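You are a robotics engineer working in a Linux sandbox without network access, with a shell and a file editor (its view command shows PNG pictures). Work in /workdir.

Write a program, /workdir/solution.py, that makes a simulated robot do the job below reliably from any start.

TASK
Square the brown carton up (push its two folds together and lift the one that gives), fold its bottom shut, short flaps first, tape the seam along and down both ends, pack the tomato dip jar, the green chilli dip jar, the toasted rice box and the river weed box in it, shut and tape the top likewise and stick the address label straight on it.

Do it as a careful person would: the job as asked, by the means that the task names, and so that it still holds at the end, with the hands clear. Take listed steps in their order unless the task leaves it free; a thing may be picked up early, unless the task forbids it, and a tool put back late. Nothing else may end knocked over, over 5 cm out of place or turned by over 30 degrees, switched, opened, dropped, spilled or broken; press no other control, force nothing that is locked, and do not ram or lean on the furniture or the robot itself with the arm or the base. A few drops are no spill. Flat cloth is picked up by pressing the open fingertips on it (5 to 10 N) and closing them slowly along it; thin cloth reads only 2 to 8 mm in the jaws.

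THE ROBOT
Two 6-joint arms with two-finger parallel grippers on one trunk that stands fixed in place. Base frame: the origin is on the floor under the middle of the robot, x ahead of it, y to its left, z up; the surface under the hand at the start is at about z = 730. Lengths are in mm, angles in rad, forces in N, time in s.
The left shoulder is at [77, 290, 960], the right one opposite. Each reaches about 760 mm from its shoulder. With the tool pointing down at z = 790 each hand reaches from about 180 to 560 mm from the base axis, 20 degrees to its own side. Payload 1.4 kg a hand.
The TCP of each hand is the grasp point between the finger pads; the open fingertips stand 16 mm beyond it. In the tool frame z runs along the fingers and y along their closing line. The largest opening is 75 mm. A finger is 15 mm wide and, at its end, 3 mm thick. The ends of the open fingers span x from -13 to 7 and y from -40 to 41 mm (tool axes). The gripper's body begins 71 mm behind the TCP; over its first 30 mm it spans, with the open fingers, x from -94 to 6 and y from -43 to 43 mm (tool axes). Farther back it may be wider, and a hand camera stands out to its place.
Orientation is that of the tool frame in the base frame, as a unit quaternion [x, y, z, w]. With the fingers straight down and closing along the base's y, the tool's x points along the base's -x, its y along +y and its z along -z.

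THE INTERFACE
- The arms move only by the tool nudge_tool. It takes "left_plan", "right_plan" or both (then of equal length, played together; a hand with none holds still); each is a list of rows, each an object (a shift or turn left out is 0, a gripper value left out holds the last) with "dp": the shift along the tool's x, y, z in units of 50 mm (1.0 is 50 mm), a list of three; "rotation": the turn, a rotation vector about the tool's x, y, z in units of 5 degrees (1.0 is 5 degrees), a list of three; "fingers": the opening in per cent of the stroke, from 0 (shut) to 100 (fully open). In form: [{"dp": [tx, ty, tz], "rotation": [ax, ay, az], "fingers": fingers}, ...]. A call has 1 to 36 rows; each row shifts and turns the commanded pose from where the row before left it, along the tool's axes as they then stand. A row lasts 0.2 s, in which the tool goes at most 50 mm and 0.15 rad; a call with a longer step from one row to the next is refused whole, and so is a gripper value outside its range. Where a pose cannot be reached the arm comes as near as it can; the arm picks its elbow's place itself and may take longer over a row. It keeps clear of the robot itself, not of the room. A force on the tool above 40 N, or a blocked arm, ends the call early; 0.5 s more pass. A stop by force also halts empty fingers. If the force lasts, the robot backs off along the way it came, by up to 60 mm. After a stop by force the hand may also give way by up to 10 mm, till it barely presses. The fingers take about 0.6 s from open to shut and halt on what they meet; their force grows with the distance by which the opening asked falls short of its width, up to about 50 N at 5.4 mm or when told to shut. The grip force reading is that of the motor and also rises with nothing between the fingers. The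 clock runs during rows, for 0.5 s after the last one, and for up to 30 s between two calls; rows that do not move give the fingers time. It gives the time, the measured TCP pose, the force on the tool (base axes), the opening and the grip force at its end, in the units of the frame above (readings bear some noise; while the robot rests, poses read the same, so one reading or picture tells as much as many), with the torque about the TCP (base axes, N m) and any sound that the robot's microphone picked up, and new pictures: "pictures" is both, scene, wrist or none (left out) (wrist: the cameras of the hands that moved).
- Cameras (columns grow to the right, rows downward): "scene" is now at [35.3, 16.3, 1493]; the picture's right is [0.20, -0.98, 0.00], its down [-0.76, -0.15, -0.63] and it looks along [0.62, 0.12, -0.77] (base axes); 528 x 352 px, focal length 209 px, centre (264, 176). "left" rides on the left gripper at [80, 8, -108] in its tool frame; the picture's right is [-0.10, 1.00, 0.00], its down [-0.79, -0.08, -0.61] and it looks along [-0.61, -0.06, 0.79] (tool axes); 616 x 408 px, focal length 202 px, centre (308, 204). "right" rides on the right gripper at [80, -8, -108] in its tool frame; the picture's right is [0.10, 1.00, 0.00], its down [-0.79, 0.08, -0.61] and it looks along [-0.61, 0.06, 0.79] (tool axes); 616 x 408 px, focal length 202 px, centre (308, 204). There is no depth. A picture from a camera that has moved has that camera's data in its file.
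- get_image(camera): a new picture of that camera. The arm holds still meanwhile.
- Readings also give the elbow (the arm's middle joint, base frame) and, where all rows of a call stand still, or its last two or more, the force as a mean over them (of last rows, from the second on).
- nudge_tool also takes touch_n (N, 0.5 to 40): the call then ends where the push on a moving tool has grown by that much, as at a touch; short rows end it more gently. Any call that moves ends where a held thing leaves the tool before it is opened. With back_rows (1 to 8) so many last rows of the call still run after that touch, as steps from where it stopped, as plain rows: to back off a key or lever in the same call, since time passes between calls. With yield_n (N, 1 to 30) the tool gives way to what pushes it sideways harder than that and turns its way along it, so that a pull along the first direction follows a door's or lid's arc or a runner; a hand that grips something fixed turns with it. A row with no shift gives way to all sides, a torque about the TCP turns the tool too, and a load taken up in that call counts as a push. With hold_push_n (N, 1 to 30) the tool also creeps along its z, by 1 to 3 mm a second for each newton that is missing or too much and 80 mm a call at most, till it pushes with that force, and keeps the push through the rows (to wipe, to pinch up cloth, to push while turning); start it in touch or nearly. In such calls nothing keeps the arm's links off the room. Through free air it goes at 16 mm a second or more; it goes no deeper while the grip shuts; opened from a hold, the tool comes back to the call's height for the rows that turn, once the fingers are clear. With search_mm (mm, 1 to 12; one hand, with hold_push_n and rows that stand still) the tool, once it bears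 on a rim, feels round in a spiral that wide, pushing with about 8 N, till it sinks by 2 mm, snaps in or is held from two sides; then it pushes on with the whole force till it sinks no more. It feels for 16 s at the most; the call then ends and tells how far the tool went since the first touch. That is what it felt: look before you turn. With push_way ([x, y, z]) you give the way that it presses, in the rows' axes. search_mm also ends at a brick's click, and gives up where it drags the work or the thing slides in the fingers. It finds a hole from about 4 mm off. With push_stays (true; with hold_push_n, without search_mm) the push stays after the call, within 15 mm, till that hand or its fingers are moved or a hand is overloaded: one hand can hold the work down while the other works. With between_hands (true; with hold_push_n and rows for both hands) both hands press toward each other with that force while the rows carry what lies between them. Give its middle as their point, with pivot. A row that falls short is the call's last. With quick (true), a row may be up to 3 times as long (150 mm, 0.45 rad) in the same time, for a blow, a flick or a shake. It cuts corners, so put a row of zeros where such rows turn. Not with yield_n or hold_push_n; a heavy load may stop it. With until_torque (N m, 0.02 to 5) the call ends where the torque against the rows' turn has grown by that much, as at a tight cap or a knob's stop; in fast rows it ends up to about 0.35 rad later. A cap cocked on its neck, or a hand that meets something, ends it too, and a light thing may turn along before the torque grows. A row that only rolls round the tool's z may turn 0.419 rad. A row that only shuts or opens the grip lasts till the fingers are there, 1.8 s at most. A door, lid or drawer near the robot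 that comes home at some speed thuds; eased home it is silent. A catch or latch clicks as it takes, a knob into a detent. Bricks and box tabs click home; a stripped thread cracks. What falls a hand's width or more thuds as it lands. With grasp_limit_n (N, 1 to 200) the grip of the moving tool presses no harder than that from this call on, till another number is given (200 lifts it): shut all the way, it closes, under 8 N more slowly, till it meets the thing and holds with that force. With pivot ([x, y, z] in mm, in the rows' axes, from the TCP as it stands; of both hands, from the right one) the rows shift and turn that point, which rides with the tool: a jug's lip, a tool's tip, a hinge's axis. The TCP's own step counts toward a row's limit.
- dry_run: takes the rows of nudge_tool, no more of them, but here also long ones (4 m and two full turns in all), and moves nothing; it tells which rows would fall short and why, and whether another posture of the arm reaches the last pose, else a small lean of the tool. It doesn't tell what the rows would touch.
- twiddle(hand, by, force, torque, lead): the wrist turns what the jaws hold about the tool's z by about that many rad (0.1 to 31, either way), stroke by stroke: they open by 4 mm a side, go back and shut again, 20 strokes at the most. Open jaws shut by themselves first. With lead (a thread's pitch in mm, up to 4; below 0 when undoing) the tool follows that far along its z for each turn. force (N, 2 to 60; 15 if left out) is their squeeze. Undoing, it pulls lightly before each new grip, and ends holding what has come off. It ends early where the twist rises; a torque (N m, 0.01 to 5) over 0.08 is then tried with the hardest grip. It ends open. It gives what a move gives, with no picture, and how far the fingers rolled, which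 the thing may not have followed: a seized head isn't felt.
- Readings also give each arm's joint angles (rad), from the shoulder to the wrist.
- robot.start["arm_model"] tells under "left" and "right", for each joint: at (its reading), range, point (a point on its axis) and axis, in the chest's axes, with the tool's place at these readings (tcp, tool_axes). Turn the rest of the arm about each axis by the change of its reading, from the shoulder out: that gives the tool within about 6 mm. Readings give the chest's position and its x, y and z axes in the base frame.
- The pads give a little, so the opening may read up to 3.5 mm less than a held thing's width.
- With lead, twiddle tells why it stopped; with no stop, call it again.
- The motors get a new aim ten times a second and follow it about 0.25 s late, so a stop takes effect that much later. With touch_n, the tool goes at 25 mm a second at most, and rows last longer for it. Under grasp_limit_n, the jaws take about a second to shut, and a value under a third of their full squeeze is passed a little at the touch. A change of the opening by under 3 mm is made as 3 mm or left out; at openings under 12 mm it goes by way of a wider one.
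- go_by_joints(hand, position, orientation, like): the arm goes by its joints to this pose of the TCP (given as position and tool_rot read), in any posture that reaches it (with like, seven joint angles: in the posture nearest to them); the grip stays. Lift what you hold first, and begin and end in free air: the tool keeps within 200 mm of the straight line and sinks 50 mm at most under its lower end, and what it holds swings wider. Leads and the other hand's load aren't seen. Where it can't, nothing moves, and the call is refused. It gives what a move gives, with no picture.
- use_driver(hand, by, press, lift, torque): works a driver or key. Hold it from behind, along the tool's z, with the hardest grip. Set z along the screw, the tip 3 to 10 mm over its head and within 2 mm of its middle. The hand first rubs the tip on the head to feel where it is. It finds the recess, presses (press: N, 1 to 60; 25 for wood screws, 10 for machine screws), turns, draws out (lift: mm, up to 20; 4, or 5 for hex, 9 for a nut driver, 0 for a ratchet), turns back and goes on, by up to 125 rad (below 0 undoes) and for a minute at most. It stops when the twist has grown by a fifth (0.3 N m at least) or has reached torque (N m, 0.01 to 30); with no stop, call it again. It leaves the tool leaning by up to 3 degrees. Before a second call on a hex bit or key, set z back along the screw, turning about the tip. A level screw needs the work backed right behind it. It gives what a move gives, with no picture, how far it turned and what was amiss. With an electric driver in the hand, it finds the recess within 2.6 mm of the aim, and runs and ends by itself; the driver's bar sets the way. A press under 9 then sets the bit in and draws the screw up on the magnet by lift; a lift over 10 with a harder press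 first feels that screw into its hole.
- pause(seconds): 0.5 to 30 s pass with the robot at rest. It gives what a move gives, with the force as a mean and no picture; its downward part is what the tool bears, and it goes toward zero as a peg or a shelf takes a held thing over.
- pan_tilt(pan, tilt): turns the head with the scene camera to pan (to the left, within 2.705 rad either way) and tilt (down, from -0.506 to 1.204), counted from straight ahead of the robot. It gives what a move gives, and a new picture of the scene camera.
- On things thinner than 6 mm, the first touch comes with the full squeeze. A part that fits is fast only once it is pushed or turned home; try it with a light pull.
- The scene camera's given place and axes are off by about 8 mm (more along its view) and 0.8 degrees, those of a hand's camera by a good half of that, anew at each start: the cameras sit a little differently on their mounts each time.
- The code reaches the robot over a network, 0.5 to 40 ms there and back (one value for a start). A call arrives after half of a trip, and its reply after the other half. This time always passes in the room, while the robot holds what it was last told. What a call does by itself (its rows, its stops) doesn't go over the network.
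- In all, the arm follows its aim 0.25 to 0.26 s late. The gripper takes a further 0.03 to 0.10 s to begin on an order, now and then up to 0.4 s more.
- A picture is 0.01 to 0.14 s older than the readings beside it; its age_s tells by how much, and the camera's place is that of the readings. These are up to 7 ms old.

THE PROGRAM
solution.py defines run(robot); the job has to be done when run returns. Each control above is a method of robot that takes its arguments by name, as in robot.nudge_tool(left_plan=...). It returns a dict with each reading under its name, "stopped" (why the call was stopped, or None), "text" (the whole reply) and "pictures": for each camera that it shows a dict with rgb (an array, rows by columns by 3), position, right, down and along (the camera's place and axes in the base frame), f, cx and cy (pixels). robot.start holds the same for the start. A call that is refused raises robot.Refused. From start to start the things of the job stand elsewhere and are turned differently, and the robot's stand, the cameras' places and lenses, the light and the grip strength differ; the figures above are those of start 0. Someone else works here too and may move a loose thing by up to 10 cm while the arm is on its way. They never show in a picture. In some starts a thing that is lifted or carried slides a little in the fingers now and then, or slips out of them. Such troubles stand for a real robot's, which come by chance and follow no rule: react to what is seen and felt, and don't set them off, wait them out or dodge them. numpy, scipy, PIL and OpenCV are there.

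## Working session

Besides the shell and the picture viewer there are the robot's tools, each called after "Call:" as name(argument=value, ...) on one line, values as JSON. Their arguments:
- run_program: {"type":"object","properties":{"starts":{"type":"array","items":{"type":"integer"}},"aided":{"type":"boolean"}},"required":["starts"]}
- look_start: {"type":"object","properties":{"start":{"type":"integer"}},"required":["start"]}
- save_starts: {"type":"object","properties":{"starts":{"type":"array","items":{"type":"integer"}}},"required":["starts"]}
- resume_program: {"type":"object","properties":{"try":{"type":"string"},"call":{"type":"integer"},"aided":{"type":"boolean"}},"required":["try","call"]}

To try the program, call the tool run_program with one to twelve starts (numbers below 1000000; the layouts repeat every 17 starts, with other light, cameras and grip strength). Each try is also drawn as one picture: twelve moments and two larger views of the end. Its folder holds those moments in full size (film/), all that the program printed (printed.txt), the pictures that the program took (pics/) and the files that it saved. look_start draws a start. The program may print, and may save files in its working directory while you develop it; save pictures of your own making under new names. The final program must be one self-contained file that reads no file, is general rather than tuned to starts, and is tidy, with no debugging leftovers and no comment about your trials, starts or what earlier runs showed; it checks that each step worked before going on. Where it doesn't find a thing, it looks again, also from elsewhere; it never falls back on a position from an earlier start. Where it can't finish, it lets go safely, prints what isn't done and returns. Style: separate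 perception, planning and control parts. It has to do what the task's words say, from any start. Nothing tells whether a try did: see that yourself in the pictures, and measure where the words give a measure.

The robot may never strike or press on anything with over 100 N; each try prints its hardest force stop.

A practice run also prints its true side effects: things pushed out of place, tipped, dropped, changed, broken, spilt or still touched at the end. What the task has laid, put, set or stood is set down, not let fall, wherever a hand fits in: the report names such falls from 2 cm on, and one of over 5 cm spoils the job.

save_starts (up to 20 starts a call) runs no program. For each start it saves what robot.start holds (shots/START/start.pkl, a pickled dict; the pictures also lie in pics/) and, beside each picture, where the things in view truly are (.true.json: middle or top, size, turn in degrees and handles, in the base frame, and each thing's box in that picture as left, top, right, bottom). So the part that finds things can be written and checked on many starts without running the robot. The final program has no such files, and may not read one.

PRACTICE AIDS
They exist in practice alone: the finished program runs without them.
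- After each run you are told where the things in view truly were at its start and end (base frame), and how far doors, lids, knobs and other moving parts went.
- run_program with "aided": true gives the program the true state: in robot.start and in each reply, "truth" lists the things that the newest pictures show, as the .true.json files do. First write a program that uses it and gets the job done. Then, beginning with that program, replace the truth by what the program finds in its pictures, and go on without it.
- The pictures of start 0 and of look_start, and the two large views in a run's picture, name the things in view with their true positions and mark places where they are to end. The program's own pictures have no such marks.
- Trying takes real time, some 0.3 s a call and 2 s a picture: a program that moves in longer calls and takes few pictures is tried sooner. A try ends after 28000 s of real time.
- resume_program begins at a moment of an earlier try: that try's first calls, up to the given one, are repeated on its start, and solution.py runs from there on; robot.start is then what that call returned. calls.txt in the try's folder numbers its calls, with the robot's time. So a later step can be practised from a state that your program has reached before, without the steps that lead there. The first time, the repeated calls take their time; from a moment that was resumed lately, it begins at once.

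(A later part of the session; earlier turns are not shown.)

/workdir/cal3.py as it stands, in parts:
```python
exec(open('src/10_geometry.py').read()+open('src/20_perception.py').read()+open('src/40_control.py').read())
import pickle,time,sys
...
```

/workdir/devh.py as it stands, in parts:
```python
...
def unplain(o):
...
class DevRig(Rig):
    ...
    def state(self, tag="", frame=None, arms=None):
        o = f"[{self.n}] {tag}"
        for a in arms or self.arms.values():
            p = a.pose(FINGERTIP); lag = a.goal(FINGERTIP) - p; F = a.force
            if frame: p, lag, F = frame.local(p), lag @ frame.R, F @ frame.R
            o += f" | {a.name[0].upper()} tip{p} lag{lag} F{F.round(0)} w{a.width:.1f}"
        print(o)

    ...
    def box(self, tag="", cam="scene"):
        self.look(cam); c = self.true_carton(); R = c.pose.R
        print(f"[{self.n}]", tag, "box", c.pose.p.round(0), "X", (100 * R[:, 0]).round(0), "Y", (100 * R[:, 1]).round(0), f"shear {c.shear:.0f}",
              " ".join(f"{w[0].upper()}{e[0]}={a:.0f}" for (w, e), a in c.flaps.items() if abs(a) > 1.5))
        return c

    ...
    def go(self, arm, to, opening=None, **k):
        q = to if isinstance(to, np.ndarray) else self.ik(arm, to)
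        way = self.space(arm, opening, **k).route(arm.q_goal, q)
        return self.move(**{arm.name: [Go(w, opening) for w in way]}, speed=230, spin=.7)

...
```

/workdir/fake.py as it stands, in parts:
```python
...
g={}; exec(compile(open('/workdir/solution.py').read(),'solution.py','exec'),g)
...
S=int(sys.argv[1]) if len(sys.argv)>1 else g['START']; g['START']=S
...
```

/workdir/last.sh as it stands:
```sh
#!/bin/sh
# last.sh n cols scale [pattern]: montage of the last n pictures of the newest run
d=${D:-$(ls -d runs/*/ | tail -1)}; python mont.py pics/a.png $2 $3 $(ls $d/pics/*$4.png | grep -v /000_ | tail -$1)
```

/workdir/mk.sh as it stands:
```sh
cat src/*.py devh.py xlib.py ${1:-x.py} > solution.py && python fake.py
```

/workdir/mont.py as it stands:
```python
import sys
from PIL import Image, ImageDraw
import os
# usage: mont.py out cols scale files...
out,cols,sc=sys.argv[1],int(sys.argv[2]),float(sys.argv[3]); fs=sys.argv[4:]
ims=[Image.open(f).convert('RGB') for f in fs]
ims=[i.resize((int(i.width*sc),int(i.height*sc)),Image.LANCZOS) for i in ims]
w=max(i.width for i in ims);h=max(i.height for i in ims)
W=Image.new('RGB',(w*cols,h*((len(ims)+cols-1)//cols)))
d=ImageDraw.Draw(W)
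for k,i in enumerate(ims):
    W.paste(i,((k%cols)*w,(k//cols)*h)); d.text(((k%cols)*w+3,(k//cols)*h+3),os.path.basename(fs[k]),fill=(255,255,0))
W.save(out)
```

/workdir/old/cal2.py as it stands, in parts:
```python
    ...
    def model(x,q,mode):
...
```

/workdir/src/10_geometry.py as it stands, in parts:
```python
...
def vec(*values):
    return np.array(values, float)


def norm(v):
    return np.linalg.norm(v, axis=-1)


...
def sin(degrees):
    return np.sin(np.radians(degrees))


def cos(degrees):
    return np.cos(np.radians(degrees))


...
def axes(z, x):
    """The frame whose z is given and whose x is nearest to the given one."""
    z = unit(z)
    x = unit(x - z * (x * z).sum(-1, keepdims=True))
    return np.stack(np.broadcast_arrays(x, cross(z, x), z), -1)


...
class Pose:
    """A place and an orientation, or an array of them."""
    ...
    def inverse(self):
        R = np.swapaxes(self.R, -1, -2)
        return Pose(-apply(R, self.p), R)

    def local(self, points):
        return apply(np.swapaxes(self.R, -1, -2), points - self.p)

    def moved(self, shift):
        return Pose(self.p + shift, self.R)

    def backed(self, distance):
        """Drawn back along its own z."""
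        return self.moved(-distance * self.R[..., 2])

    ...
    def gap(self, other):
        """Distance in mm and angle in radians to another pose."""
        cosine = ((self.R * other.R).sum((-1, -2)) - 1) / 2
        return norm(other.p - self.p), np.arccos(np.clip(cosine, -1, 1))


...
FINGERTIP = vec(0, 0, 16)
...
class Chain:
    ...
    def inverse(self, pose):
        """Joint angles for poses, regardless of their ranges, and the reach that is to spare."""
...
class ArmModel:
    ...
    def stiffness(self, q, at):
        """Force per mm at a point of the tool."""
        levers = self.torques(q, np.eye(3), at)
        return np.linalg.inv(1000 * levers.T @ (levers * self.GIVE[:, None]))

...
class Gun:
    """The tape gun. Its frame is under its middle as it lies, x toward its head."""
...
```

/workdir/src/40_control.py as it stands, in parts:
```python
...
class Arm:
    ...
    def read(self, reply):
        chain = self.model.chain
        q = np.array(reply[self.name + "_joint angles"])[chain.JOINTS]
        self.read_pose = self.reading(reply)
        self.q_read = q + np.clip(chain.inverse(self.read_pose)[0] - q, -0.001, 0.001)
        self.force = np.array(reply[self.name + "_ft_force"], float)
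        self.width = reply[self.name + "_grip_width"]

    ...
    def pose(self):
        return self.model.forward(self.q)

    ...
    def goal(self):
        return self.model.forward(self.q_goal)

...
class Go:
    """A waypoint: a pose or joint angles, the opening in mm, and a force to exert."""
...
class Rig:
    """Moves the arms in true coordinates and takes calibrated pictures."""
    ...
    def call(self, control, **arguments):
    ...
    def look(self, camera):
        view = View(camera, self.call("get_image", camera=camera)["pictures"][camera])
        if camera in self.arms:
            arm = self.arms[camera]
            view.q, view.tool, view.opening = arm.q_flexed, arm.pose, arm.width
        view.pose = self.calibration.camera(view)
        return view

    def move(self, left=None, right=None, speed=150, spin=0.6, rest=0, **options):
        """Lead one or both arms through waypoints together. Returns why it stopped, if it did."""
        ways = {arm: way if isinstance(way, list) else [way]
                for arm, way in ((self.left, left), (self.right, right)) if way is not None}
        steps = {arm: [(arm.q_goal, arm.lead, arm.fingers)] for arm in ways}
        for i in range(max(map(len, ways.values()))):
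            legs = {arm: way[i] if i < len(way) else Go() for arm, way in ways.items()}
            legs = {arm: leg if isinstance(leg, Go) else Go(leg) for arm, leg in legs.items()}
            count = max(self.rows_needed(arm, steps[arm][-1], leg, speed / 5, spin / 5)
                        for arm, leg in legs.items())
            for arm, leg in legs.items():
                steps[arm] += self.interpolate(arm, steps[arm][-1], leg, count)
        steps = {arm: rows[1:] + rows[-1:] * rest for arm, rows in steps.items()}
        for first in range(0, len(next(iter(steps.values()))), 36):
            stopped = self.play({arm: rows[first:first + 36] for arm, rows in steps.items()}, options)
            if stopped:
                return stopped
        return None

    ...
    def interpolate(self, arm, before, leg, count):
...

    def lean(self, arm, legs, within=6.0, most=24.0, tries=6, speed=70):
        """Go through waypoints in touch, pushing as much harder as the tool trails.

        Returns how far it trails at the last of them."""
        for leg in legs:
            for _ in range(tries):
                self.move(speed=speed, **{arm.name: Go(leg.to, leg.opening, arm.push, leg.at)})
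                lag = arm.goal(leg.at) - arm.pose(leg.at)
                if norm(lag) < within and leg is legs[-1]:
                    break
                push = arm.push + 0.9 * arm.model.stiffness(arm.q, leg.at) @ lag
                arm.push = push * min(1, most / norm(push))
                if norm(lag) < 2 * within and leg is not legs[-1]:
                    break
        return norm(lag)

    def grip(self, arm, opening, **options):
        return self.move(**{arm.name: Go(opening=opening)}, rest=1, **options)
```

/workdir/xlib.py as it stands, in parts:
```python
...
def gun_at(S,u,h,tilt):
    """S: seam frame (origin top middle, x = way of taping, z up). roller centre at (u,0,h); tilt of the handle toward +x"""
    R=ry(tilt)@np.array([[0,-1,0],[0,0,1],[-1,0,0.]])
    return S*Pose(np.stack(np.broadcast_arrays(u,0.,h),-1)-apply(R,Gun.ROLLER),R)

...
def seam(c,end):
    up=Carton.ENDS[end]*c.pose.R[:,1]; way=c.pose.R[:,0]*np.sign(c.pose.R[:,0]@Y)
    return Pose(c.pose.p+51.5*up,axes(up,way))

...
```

View /workdir/pics/a.png

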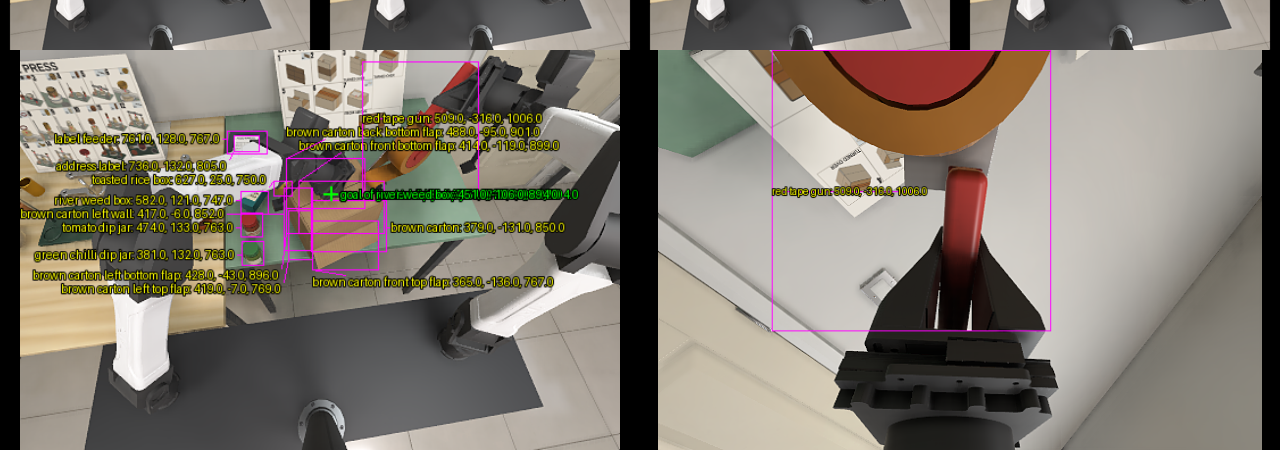

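```bash
cd /workdir
cat >> xlib.py <<'E'

def roll(b,S,g,path,tag='',speed=45):
    """path rows: u,h,tilt,normal angle (0 = +x, 90 = down, 180 = -x),force"""
    R=b.right; at=g.inverse()(Gun.ROLLER); side=b.mem.get('side',0*Z)
    for u,h,t,a,f in path:
        n=S.R@vec(cos(a),0,-sin(a)); side=side-n*(side@n)
        b.move(right=Go(gun_at(S,u,h,t)*g,push=f*n+side,at=at),speed=speed,spin=.4,soft=True)
        lag=R.goal(at)-R.pose(at); lag-=n*(lag@n); side=side+.6*R.model.stiffness(R.q,at)@lag
        G=(S.inverse()*R.pose*g.inverse()).R
        print(f'[{b.n}]',tag,(u,h,t),'roller',S.local(R.pose(at)),f'tilt {np.degrees(np.arctan2(-G[0,0],-G[2,0])):.0f}','F',(R.force+4.3*Z)@S.R,'side',side@S.R)
    b.mem['side']=side
E
cat > x.py <<'E'
RESUME=('045_start5',325)
def main(b):
    L,R=b.left,b.right
    c=b.box(); g=b.mem['g']; S=seam(c,'bottom')
    b.move(left=Go(push=L.push*(1,1,0)-20*Z)); b.state()
    roll(b,S,g,[(-119,-50,-25,0,1),(-119,-50,-25,0,3),(-119,-32,-25,0,3),(-119,-15,-25,0,3),(-119,-3,-25,10,2.5),(-114,8,-25,45,3),(-103,12,-25,85,5),(-80,12,-25,90,6),(-55,12,-20,90,6),(-30,12,-15,90,6),(-5,12,-15,90,6)])
    c=b.box(); b.look('left'); b.state()
    b.move(left=[Go(L.pose,push=0*Z),L.pose.backed(60)],speed=80); c=b.box(); b.look('left')
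E
./mk.sh
```

```text
ok
calls 343
```

Call:
resume_program(try="045_start5", call=325, aided=true)

```text
start 5: the program ran to its end; ended at 368 s after 2 calls; force stops 0; side effects: carton back bottom is still touched; carton front bottom is still touched; ct gun is still touched; picture: runs/046_start5/film.png
truly, at the start (base frame, mm): brown carton middle [442.0, -131.0, 732.0], turned -83.0 degrees; tomato dip jar middle [474.0, 133.0, 763.0], turned -75.0 degrees; brown carton inside top [400.0, -136.0, 808.0], turned -83.0 degrees; green chilli dip jar middle [381.0, 132.0, 763.0], turned -157.0 degrees; toasted rice box middle [627.0, 25.0, 750.0], turned 73.0 degrees; river weed box middle [582.0, 121.0, 747.0], turned -123.0 degrees; address label middle [736.0, 132.0, 805.0], turned -97.0 degrees; brown carton left bottom flap middle [356.0, -112.0, 738.0], turned to 0.0 degrees (shut 90.0, open 0.0); brown carton front bottom flap middle [356.0, -142.0, 732.0], turned to 0.0 degrees (shut 90.0, open 0.0); brown carton left wall middle [438.0, -101.0, 738.0], turned to 2.0 degrees (shut 90.0, open 0.0); brown carton back bottom flap middle [376.0, -291.0, 741.0], turned to 0.0 degrees (shut 90.0, open 0.0); black die middle [516.0, 440.0, 742.0], turned -90.0 degrees; brass die middle [516.0, 360.0, 742.0], turned -90.0 degrees; brown carton back wall middle [461.0, -280.0, 741.0], turned to 178.0 degrees (shut 90.0, open 0.0); brown carton left top flap middle [520.0, -91.0, 738.0], turned to 0.0 degrees (shut 90.0, open 0.0); brown carton front top flap middle [528.0, -120.0, 732.0], turned to 0.0 degrees (shut 90.0, open 0.0)
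truly, at the end (base frame, mm): brown carton middle [393.0, -177.0, 850.0], turned -71.0 degrees; tomato dip jar middle [474.0, 133.0, 763.0], turned -75.0 degrees; brown carton inside top [465.0, -153.0, 894.0], turned -71.0 degrees; green chilli dip jar middle [381.0, 132.0, 763.0], turned -157.0 degrees; toasted rice box middle [627.0, 25.0, 750.0], turned 73.0 degrees; river weed box middle [582.0, 121.0, 747.0], turned -123.0 degrees; address label middle [736.0, 132.0, 805.0], turned -97.0 degrees; brown carton left bottom flap middle [443.0, -89.0, 897.0], turned to 89.2 degrees (shut 90.0, open 0.0); brown carton back bottom flap middle [503.0, -142.0, 909.0], turned to 78.1 degrees (shut 90.0, open 0.0); brown carton front bottom flap middle [428.0, -166.0, 906.0], turned to 80.2 degrees (shut 90.0, open 0.0); brown carton left wall middle [432.0, -52.0, 852.0], turned to 89.2 degrees (shut 90.0, open 0.0); red tape gun middle [533.0, -377.0, 943.0], turned 108.0 degrees; brown carton back wall middle [539.0, -130.0, 854.0], turned to 90.8 degrees (shut 90.0, open 0.0); brown carton right bottom flap middle [488.0, -219.0, 897.0], turned to 89.1 degrees (shut 90.0, open 0.0); brown carton left top flap middle [434.0, -51.0, 769.0], turned to -0.4 degrees (shut 90.0, open 0.0); brown carton right wall middle [501.0, -255.0, 852.0], turned to 89.2 degrees (shut 90.0, open 0.0)
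truly, parts that move: brown carton left bottom flap turns from 90 (shut) to 0 (open) degrees: 0 at the start, 0 to 90 on the way, 89.2 at the end; brown carton front bottom flap turns from 90 (shut) to 0 (open) degrees: 0 at the start, 0 to 90.3 on the way, 80.2 at the end; brown carton left wall turns from 90 (shut) to 0 (open) degrees: 2 at the start, 2 to 89.3 on the way, 89.2 at the end; brown carton back bottom flap turns from 90 (shut) to 0 (open) degrees: 0 at the start, 0 to 90.3 on the way, 78.1 at the end; brown carton back wall turns from 90 (shut) to 0 (open) degrees: 178 at the start, 90.7 to 178 on the way, 90.8 at the end; brown carton left top flap turns from 90 (shut) to 0 (open) degrees: 0 at the start, -0.7 to 0 on the way, -0.4 at the end; brown carton front top flap turns from 90 (shut) to 0 (open) degrees: 0 at the start, -27.1 to 0 on the way, -27.1 at the end; brown carton right wall turns from 90 (shut) to 0 (open) degrees: 89 at the start, 89 to 89.3 on the way, 89.2 at the end
[326]  box [ 461. -155.  852.] X [ 32. -95.  -0.] Y [   2.    1. -100.] shear 89 Fb=90 Ft=-27 Rb=90 Bb=90 Lb=90
   STOP stopped in row 3 (left hand): the arm was blocked (hand on something outside); the commanded pose is now the measured one
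Traceback (most recent call last):
  File "solution.py", line 1192, in run
    try: main(b)
         ~~~~^^^
  File "solution.py", line 1414, in main
    b.move(left=Go(push=L.push*(1,1,0)-20*Z)); b.state()
    ~~~~~~^^^^^^^^^^^^^^^^^^^^^^^^^^^^^^^^^^^
  File "solution.py", line 1091, in move
    if stopped and not soft: raise Trouble("stopped: " + stopped[:80])
                             ^^^^^^^^^^^^^^^^^^^^^^^^^^^^^^^^^^^^^^^^^
<run_path>.Trouble: stopped: stopped in row 3 (left hand): the arm was blocked (hand on something outside); t
calls 327
```

```bash
cd /workdir; cat > /tmp/t.py <<'E'
exec(open('lib.py').read())
np.set_printoptions(precision=2)
for run,h,ns in (('039_start5','right',(233,236,237)),('039_start5','left',(237,)),('040_start5','right',(268,)),('041_start5','right',(245,)),('042_start5','left',(284,)),('046_start5','left',(326,)),('037_start5','left',(190,))):
    sn=pickle.load(open(f'runs/{run}/snaps.pkl','rb'))
    for n in ns:
        s=unplain(sn[n]); print(run,h,n,s[h]['q_command']-s['read'+h]['q_read'],np.round(s[h]['command'].gap(s['read'+h]['read_pose']),2),s['read'+h]['force'])
E
python /tmp/t.py; tail -3 runs/046_start5/calls.txt | cut -c1-600
```

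```text
039_start5 right 233 [ 0.06  0.09  0.12  0.32 -0.01 -0.05] [132.86   0.51] [13.2 -3.1 18. ]
039_start5 right 236 [ 0.05  0.1   0.12  0.31 -0.   -0.05] [141.62   0.52] [12.2 -3.  18.8]
039_start5 right 237 [ 0.04  0.11  0.11  0.31 -0.   -0.05] [147.87   0.53] [13.2 -1.4 21.9]
039_start5 left 237 [-0.03  0.03 -0.05 -0.13  0.08 -0.02] [54.22  0.19] [-12.6   6.2   2.1]
040_start5 right 268 [ 0.01  0.07  0.08  0.22 -0.05  0.04] [101.78   0.39] [ 4.9 -0.6 15.1]
041_start5 right 245 [ 0.03  0.14  0.02 -0.22 -0.   -0.08] [40.66  0.14] [-0.9  0.2 23.9]
042_start5 left 284 [0.01 0.1  0.04 0.15 0.05 0.03] [85.14  0.31] [-0.4  0.7 13.8]
046_start5 left 326 [-0.    0.07  0.02  0.1   0.02  0.  ] [63.11  0.19] [-1.2  0.4  9.2]
037_start5 left 190 [ 0.06  0.11  0.01 -0.1  -0.23  0.03] [95.37  0.27] [-3.4 14.2 17.9]
325 366.1 s nudge_tool
326 366.1 s get_image
327 367.8 s nudge_tool
```

```bash
cd /workdir
python - <<'E'
s=open('src/40_control.py').read()
a=s.index('    def lean('); e=s.index('    def grip(')
s=s[:a]+'''    def bear(self, arm, push, at=FINGERTIP):
        """Change the force of a tool that rests on something, in steps that the robot allows."""
        before = arm.push
        lead = np.linalg.solve(arm.model.stiffness(arm.q, at), push - before)
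        for part in np.linspace(0, 1, 2 + int(norm(lead) / 22))[1:]:
            self.move(speed=70, **{arm.name: Go(push=before + (push - before) * part, at=at)})

'''+s[e:]
s=s.replace('''            for arm, leg in legs.items():
                steps[arm] += self.interpolate(arm, steps[arm][-1], leg, count)
''','''            for arm, leg in legs.items():
                steps[arm] += self.interpolate(arm, steps[arm][-1], leg, count)
                arm.push = arm.push if leg.push is None else leg.push
''')
open('src/40_control.py','w').write(s)
E
sed -i 's/b.move(left=Go(push=L.push\*(1,1,0)-20\*Z)); b.state()/b.bear(L,L.push*(1,1,0)-20*Z); b.state()/' x.py; ./mk.sh
```

```text
ok
calls 346
```

Call:
resume_program(try="045_start5", call=325, aided=true)

```text
start 5: the program ran to its end; ended at 368 s after 3 calls; force stops 0; side effects: carton back bottom is still touched; carton front bottom is still touched; ct gun is still touched; picture: runs/047_start5/film.png
truly, at the start (base frame, mm): brown carton middle [442.0, -131.0, 732.0], turned -83.0 degrees; tomato dip jar middle [474.0, 133.0, 763.0], turned -75.0 degrees; brown carton inside top [400.0, -136.0, 808.0], turned -83.0 degrees; green chilli dip jar middle [381.0, 132.0, 763.0], turned -157.0 degrees; toasted rice box middle [627.0, 25.0, 750.0], turned 73.0 degrees; river weed box middle [582.0, 121.0, 747.0], turned -123.0 degrees; address label middle [736.0, 132.0, 805.0], turned -97.0 degrees; brown carton left bottom flap middle [356.0, -112.0, 738.0], turned to 0.0 degrees (shut 90.0, open 0.0); brown carton front bottom flap middle [356.0, -142.0, 732.0], turned to 0.0 degrees (shut 90.0, open 0.0); brown carton left wall middle [438.0, -101.0, 738.0], turned to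 2.0 degrees (shut 90.0, open 0.0); brown carton back bottom flap middle [376.0, -291.0, 741.0], turned to 0.0 degrees (shut 90.0, open 0.0); black die middle [516.0, 440.0, 742.0], turned -90.0 degrees; brass die middle [516.0, 360.0, 742.0], turned -90.0 degrees; brown carton back wall middle [461.0, -280.0, 741.0], turned to 178.0 degrees (shut 90.0, open 0.0); brown carton left top flap middle [520.0, -91.0, 738.0], turned to 0.0 degrees (shut 90.0, open 0.0); brown carton front top flap middle [528.0, -120.0, 732.0], turned to 0.0 degrees (shut 90.0, open 0.0)
truly, at the end (base frame, mm): brown carton middle [393.0, -177.0, 850.0], turned -71.0 degrees; tomato dip jar middle [474.0, 133.0, 763.0], turned -75.0 degrees; brown carton inside top [465.0, -153.0, 894.0], turned -71.0 degrees; green chilli dip jar middle [381.0, 132.0, 763.0], turned -157.0 degrees; toasted rice box middle [627.0, 25.0, 750.0], turned 73.0 degrees; river weed box middle [582.0, 121.0, 747.0], turned -123.0 degrees; address label middle [736.0, 132.0, 805.0], turned -97.0 degrees; brown carton left bottom flap middle [443.0, -89.0, 897.0], turned to 89.0 degrees (shut 90.0, open 0.0); brown carton back bottom flap middle [503.0, -142.0, 911.0], turned to 74.3 degrees (shut 90.0, open 0.0); brown carton front bottom flap middle [427.0, -166.0, 908.0], turned to 77.1 degrees (shut 90.0, open 0.0); red tape gun middle [533.0, -377.0, 943.0], turned 108.0 degrees; brown carton left wall middle [432.0, -52.0, 852.0], turned to 89.2 degrees (shut 90.0, open 0.0); brown carton back wall middle [539.0, -130.0, 854.0], turned to 90.8 degrees (shut 90.0, open 0.0); brown carton right bottom flap middle [488.0, -219.0, 897.0], turned to 88.9 degrees (shut 90.0, open 0.0); brown carton left top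 flap middle [434.0, -51.0, 770.0], turned to -0.4 degrees (shut 90.0, open 0.0); brown carton front top flap middle [379.0, -182.0, 767.0], turned to -27.0 degrees (shut 90.0, open 0.0)
truly, parts that move: brown carton left bottom flap turns from 90 (shut) to 0 (open) degrees: 0 at the start, 0 to 90 on the way, 89 at the end; brown carton front bottom flap turns from 90 (shut) to 0 (open) degrees: 0 at the start, 0 to 90.3 on the way, 77.1 at the end; brown carton left wall turns from 90 (shut) to 0 (open) degrees: 2 at the start, 2 to 89.2 on the way, 89.2 at the end; brown carton back bottom flap turns from 90 (shut) to 0 (open) degrees: 0 at the start, 0 to 90.3 on the way, 74.3 at the end; brown carton back wall turns from 90 (shut) to 0 (open) degrees: 178 at the start, 90.8 to 178 on the way, 90.8 at the end; brown carton left top flap turns from 90 (shut) to 0 (open) degrees: 0 at the start, -0.4 to 0 on the way, -0.4 at the end; brown carton front top flap turns from 90 (shut) to 0 (open) degrees: 0 at the start, -27 to 0 on the way, -27 at the end; brown carton right bottom flap turns from 90 (shut) to 0 (open) degrees: 90 at the start, 88.9 to 90 on the way, 88.9 at the end
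[326]  box [ 461. -155.  852.] X [ 33. -95.  -0.] Y [   3.    1. -100.] shear 89 Fb=90 Ft=-27 Rb=90 Bb=90 Lb=90
   STOP stopped in row 2 (left hand): the arm was blocked (hand on something outside); the commanded pose is now the measured one
Traceback (most recent call last):
  File "solution.py", line 1184, in run
    try: main(b)
         ~~~~^^^
  File "solution.py", line 1406, in main
    b.bear(L,L.push*(1,1,0)-20*Z); b.state()
    ~~~~~~^^^^^^^^^^^^^^^^^^^^^^^
  File "solution.py", line 1000, in bear
    self.move(speed=70, **{arm.name: Go(push=before + (push - before) * part, at=at)})
    ~~~~~~~~~^^^^^^^^^^^^^^^^^^^^^^^^^^^^^^^^^^^^^^^^^^^^^^^^^^^^^^^^^^^^^^^^^^^^^^^^^
  File "solution.py", line 1083, in move
    if stopped and not soft: raise Trouble("stopped: " + stopped[:80])
                             ^^^^^^^^^^^^^^^^^^^^^^^^^^^^^^^^^^^^^^^^^
<run_path>.Trouble: stopped: stopped in row 2 (left hand): the arm was blocked (hand on something outside); t
calls 328
```

```bash
cd /workdir; python - <<'E'
s=open('src/40_control.py').read()
s=s.replace('''        for part in np.linspace(0, 1, 2 + int(norm(lead) / 22))[1:]:
            self.move(speed=70, **''','''        for part in np.linspace(0, 1, 2 + int(norm(lead) / 26))[1:]:
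            self.move(speed=240, spin=0.73, **''')
open('src/40_control.py','w').write(s)
E
./mk.sh
```

```text
ok
calls 345
```

Call:
resume_program(try="045_start5", call=325, aided=true)

```text
start 5: the program ran to its end; ended at 368 s after 3 calls; force stops 0; side effects: carton back bottom is still touched; carton front bottom is still touched; ct gun is still touched; picture: runs/048_start5/film.png
truly, at the start (base frame, mm): brown carton middle [442.0, -131.0, 732.0], turned -83.0 degrees; tomato dip jar middle [474.0, 133.0, 763.0], turned -75.0 degrees; brown carton inside top [400.0, -136.0, 808.0], turned -83.0 degrees; green chilli dip jar middle [381.0, 132.0, 763.0], turned -157.0 degrees; toasted rice box middle [627.0, 25.0, 750.0], turned 73.0 degrees; river weed box middle [582.0, 121.0, 747.0], turned -123.0 degrees; address label middle [736.0, 132.0, 805.0], turned -97.0 degrees; brown carton left bottom flap middle [356.0, -112.0, 738.0], turned to 0.0 degrees (shut 90.0, open 0.0); brown carton front bottom flap middle [356.0, -142.0, 732.0], turned to 0.0 degrees (shut 90.0, open 0.0); brown carton left wall middle [438.0, -101.0, 738.0], turned to 2.0 degrees (shut 90.0, open 0.0); brown carton back bottom flap middle [376.0, -291.0, 741.0], turned to 0.0 degrees (shut 90.0, open 0.0); black die middle [516.0, 440.0, 742.0], turned -90.0 degrees; brass die middle [516.0, 360.0, 742.0], turned -90.0 degrees; brown carton back wall middle [461.0, -280.0, 741.0], turned to 178.0 degrees (shut 90.0, open 0.0); brown carton left top flap middle [520.0, -91.0, 738.0], turned to 0.0 degrees (shut 90.0, open 0.0); brown carton front top flap middle [528.0, -120.0, 732.0], turned to 0.0 degrees (shut 90.0, open 0.0)
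truly, at the end (base frame, mm): brown carton middle [393.0, -177.0, 850.0], turned -71.0 degrees; tomato dip jar middle [474.0, 133.0, 763.0], turned -75.0 degrees; brown carton inside top [465.0, -153.0, 894.0], turned -71.0 degrees; green chilli dip jar middle [381.0, 132.0, 763.0], turned -157.0 degrees; toasted rice box middle [627.0, 25.0, 750.0], turned 73.0 degrees; river weed box middle [582.0, 121.0, 747.0], turned -123.0 degrees; address label middle [736.0, 132.0, 805.0], turned -97.0 degrees; brown carton left bottom flap middle [443.0, -89.0, 897.0], turned to 89.0 degrees (shut 90.0, open 0.0); brown carton back bottom flap middle [503.0, -142.0, 912.0], turned to 73.8 degrees (shut 90.0, open 0.0); brown carton front bottom flap middle [427.0, -166.0, 908.0], turned to 77.0 degrees (shut 90.0, open 0.0); red tape gun middle [533.0, -377.0, 943.0], turned 108.0 degrees; brown carton left wall middle [432.0, -52.0, 852.0], turned to 89.2 degrees (shut 90.0, open 0.0); brown carton back wall middle [539.0, -130.0, 854.0], turned to 90.8 degrees (shut 90.0, open 0.0); brown carton right bottom flap middle [488.0, -219.0, 897.0], turned to 88.9 degrees (shut 90.0, open 0.0); brown carton left top flap middle [434.0, -51.0, 770.0], turned to -0.4 degrees (shut 90.0, open 0.0); brown carton front top flap middle [379.0, -182.0, 767.0], turned to -27.0 degrees (shut 90.0, open 0.0)
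truly, parts that move: brown carton left bottom flap turns from 90 (shut) to 0 (open) degrees: 0 at the start, 0 to 90 on the way, 89 at the end; brown carton front bottom flap turns from 90 (shut) to 0 (open) degrees: 0 at the start, 0 to 90.3 on the way, 77 at the end; brown carton left wall turns from 90 (shut) to 0 (open) degrees: 2 at the start, 2 to 89.2 on the way, 89.2 at the end; brown carton back bottom flap turns from 90 (shut) to 0 (open) degrees: 0 at the start, 0 to 90.3 on the way, 73.8 at the end; brown carton back wall turns from 90 (shut) to 0 (open) degrees: 178 at the start, 90.8 to 178 on the way, 90.8 at the end; brown carton left top flap turns from 90 (shut) to 0 (open) degrees: 0 at the start, -0.4 to 0 on the way, -0.4 at the end; brown carton front top flap turns from 90 (shut) to 0 (open) degrees: 0 at the start, -27 to 0 on the way, -27 at the end; brown carton right bottom flap turns from 90 (shut) to 0 (open) degrees: 90 at the start, 88.9 to 90 on the way, 88.9 at the end
[326]  box [ 461. -155.  852.] X [ 33. -95.  -0.] Y [   3.    1. -100.] shear 89 Fb=90 Ft=-27 Rb=90 Bb=90 Lb=90
   STOP stopped in row 1 (left hand): the arm was blocked (hand on something outside); the commanded pose is now the measured one
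Traceback (most recent call last):
  File "solution.py", line 1184, in run
    try: main(b)
         ~~~~^^^
  File "solution.py", line 1406, in main
    b.bear(L,L.push*(1,1,0)-20*Z); b.state()
    ~~~~~~^^^^^^^^^^^^^^^^^^^^^^^
  File "solution.py", line 1000, in bear
    self.move(speed=240, spin=0.73, **{arm.name: Go(push=before + (push - before) * part, at=at)})
    ~~~~~~~~~^^^^^^^^^^^^^^^^^^^^^^^^^^^^^^^^^^^^^^^^^^^^^^^^^^^^^^^^^^^^^^^^^^^^^^^^^^^^^^^^^^^^^
  File "solution.py", line 1083, in move
    if stopped and not soft: raise Trouble("stopped: " + stopped[:80])
                             ^^^^^^^^^^^^^^^^^^^^^^^^^^^^^^^^^^^^^^^^^
<run_path>.Trouble: stopped: stopped in row 1 (left hand): the arm was blocked (hand on something outside); t
calls 328
```

```bash
cd /workdir; sed -i 's/-20\*Z); b.state()/-14*Z); b.state()/; s/(-119,-50,-25,0,3),(-119,-32,-25,0,3),(-119,-15,-25,0,3),(-119,-3,-25,10,2.5)/(-119,-50,-25,0,2.5),(-119,-32,-25,0,2),(-119,-15,-25,0,2),(-119,-3,-25,10,2)/' x.py; ./mk.sh
```

```text
ok
calls 343
```

Call:
resume_program(try="045_start5", call=325, aided=true)

```text
start 5: the program ran to its end; ended at 383 s after 18 calls; force stops 0; side effects: ct gun is still touched; picture: runs/049_start5/film.png
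truly, at the start (base frame, mm): brown carton middle [442.0, -131.0, 732.0], turned -83.0 degrees; tomato dip jar middle [474.0, 133.0, 763.0], turned -75.0 degrees; brown carton inside top [400.0, -136.0, 808.0], turned -83.0 degrees; green chilli dip jar middle [381.0, 132.0, 763.0], turned -157.0 degrees; toasted rice box middle [627.0, 25.0, 750.0], turned 73.0 degrees; river weed box middle [582.0, 121.0, 747.0], turned -123.0 degrees; address label middle [736.0, 132.0, 805.0], turned -97.0 degrees; brown carton left bottom flap middle [356.0, -112.0, 738.0], turned to 0.0 degrees (shut 90.0, open 0.0); brown carton front bottom flap middle [356.0, -142.0, 732.0], turned to 0.0 degrees (shut 90.0, open 0.0); brown carton left wall middle [438.0, -101.0, 738.0], turned to 2.0 degrees (shut 90.0, open 0.0); brown carton back bottom flap middle [376.0, -291.0, 741.0], turned to 0.0 degrees (shut 90.0, open 0.0); black die middle [516.0, 440.0, 742.0], turned -90.0 degrees; brass die middle [516.0, 360.0, 742.0], turned -90.0 degrees; brown carton back wall middle [461.0, -280.0, 741.0], turned to 178.0 degrees (shut 90.0, open 0.0); brown carton left top flap middle [520.0, -91.0, 738.0], turned to 0.0 degrees (shut 90.0, open 0.0); brown carton front top flap middle [528.0, -120.0, 732.0], turned to 0.0 degrees (shut 90.0, open 0.0)
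truly, at the end (base frame, mm): brown carton middle [392.0, -175.0, 850.0], turned -72.0 degrees; tomato dip jar middle [474.0, 133.0, 763.0], turned -75.0 degrees; brown carton inside top [464.0, -151.0, 894.0], turned -72.0 degrees; green chilli dip jar middle [381.0, 132.0, 763.0], turned -157.0 degrees; toasted rice box middle [627.0, 25.0, 750.0], turned 73.0 degrees; river weed box middle [582.0, 121.0, 747.0], turned -123.0 degrees; brown carton left bottom flap middle [442.0, -87.0, 896.0], turned to 90.0 degrees (shut 90.0, open 0.0); red tape gun middle [497.0, -244.0, 1037.0], turned 100.0 degrees; brown carton left wall middle [432.0, -50.0, 852.0], turned to 89.1 degrees (shut 90.0, open 0.0); brown carton back bottom flap middle [501.0, -141.0, 901.0], turned to 90.3 degrees (shut 90.0, open 0.0); brown carton front bottom flap middle [427.0, -163.0, 899.0], turned to 90.3 degrees (shut 90.0, open 0.0); brown carton back wall middle [539.0, -128.0, 854.0], turned to 90.9 degrees (shut 90.0, open 0.0); brown carton left top flap middle [434.0, -51.0, 769.0], turned to 1.4 degrees (shut 90.0, open 0.0); brown carton front top flap middle [378.0, -180.0, 767.0], turned to -27.0 degrees (shut 90.0, open 0.0); copper die middle [516.0, 280.0, 742.0], turned -90.0 degrees; label feeder middle [761.0, 128.0, 767.0], turned -97.0 degrees
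truly, parts that move: brown carton left bottom flap turns from 90 (shut) to 0 (open) degrees: 0 at the start, 0 to 90 on the way, 90 at the end; brown carton front bottom flap turns from 90 (shut) to 0 (open) degrees: 0 at the start, 0 to 90.3 on the way, 90.3 at the end; brown carton left wall turns from 90 (shut) to 0 (open) degrees: 2 at the start, 2 to 89.2 on the way, 89.1 at the end; brown carton back bottom flap turns from 90 (shut) to 0 (open) degrees: 0 at the start, 0 to 90.3 on the way, 90.3 at the end; brown carton back wall turns from 90 (shut) to 0 (open) degrees: 178 at the start, 90.8 to 178 on the way, 90.9 at the end; brown carton left top flap turns from 90 (shut) to 0 (open) degrees: 0 at the start, -0.4 to 1.4 on the way, 1.4 at the end; brown carton front top flap turns from 90 (shut) to 0 (open) degrees: 0 at the start, -27 to 0 on the way, -27 at the end; brown carton right bottom flap turns from 90 (shut) to 0 (open) degrees: 90 at the start, 90 to 90 on the way, 90 at the end
[326]  box [ 461. -155.  852.] X [ 33. -95.  -0.] Y [   3.    1. -100.] shear 89 Fb=90 Ft=-27 Rb=90 Bb=90 Lb=90
[327]  | L tip[ 447.4 -111.6  909.4] lag[-2.   4.7 -7.4] F[-1. -0. 13.] w23.6 | R tip[ 555.  -386.8 1029.6] lag[ 0.  -0.1  0.4] F[ 0. -0. -4.] w21.8
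[328]  (-119, -50, -25) roller [-118.2    0.2  -50.1] tilt -25 F [-2.2 -1.2  0.3] side [ 0. -0. -0.]
[329]  (-119, -50, -25) roller [-119.7    0.4  -52.3] tilt -25 F [-3.7  0.1  1. ] side [-0.1  0.2  0.3]
[330]  (-119, -32, -25) roller [-119.3   -0.2  -35.8] tilt -25 F [-2.4 -0.5 -0.4] side [-0.3  0.7  1. ]
[331]  (-119, -15, -25) roller [-119.8   -2.9  -18.3] tilt -25 F [-2.1 -0.1 -0.9] side [-0.5  1.9  2. ]
   >> heard: rip
[332]  (-119, -3, -25) roller [-108.2   -0.2    1.5] tilt -27 F [-2.6  0.4  1.7] side [0.6 1.4 0.9]
[333]  (-114, 8, -25) roller [-74.9  17.1   6.5] tilt -31 F [ 0.6 -0.5 -0.1] side [ 2.4 -2.4 -2.6]
[334]  (-103, 12, -25) roller [-79.7   2.9   6. ] tilt -29 F [0.2 0.6 3. ] side [ 0.3 -0.5  1.3]
   >> heard: rip
[335]  (-80, 12, -25) roller [-78.6  -3.1   6.1] tilt -26 F [0.  0.3 5.6] side [-0.2  0.5  0.5]
[336]  (-55, 12, -20) roller [-62.1 -10.9   6.5] tilt -19 F [-0.6 -0.6  5.7] side [-0.8  2.6  1.4]
[337]  (-30, 12, -15) roller [-37.7 -12.6   7.5] tilt -14 F [-0.9 -1.   6.6] side [-1.4  5.1  2. ]
   >> heard: rip
[338]  (-5, 12, -15) roller [-10.3  -5.2   8.3] tilt -15 F [-1.6 -0.1 10.6] side [-1.5  6.   0.6]
[339]  box [ 460. -153.  852.] X [ 32. -95.   0.] Y [   3.    1. -100.] shear 89 Fb=90 Ft=-27 Rb=90 Bb=90 Lb=90
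[340]  | L tip[ 447.4 -111.4  909.7] lag[-2.   4.5 -7.6] F[-0. -0. 13.] w23.6 | R tip[ 507.5 -242.2 1106.9] lag[-5.7  3.4  3.4] F[ 0. -2.  6.] w21.8
[342]  box [ 460. -153.  852.] X [ 32. -95.   0.] Y [   3.    1. -100.] shear 89 Fb=90 Ft=-27 Rb=90 Bb=90 Lb=90
calls 343
```

```bash
cd /workdir; ./last.sh 2 2 1 left
```

```text
(no output)
```

View /workdir/pics/a.png

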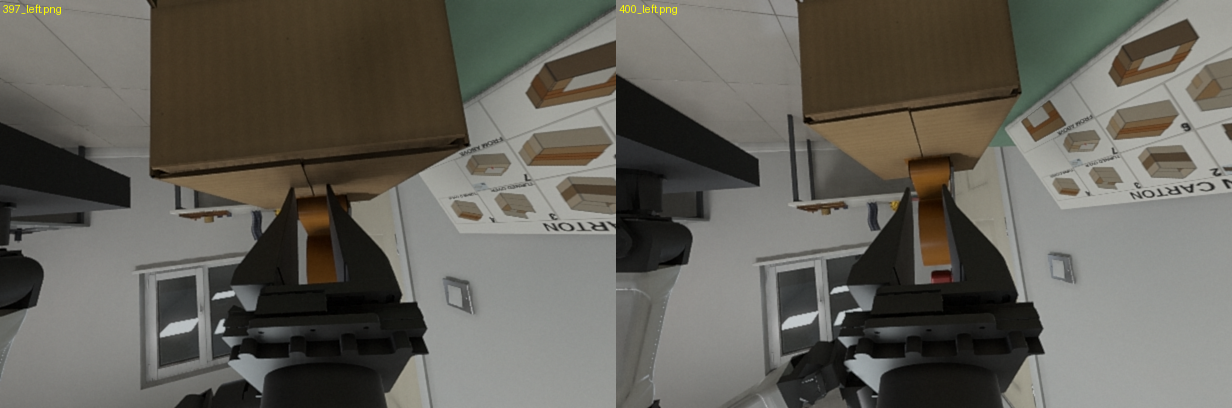

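```bash
cd /workdir; cat > x.py <<'E'
RESUME=('049_start5',343)
def main(b):
    L,R=b.left,b.right
    c=b.box(); g=b.mem['g']; S=seam(c,'bottom').moved(-4*Z)
    b.go(L,Pose((400,330,1000),axes(vec(.2,-.8,-.55),-Z)),carton=c)
    b.mem['side']=b.mem['side']*.5
    roll(b,S,g,[(10,12,0,90,7),(25,12,15,90,7),(40,12,30,90,7),(55,12,45,90,7),(72,12,57,90,7),(90,12,60,90,7)])
    c=b.box(); S=seam(c,'bottom').moved(-4*Z); b.look('left')
    roll(b,S,g,[(105,12,60,90,3),(114,9,60,120,1.5),(120,0,60,170,1),(120,-15,60,180,1)])
    c=b.box(); S=seam(c,'bottom').moved(-4*Z); b.look('left')
    roll(b,S,g,[(119,-32,60,180,1),(119,-50,60,180,1)])
    c=b.box(); S=seam(c,'bottom').moved(-4*Z); b.look('left')
    roll(b,S,g,[(119,-52,48,180,1),(122,-52,38,180,1),(125,-52,28,180,1)])
    c=b.box(); b.look('left')
E
./mk.sh
```

```text
ok
   !! ik left [ 400.  330. 1000.] -0.06 [-0.44, 0.38, 1.44, 1.6, 0.61, -1.91]
calls 368
```

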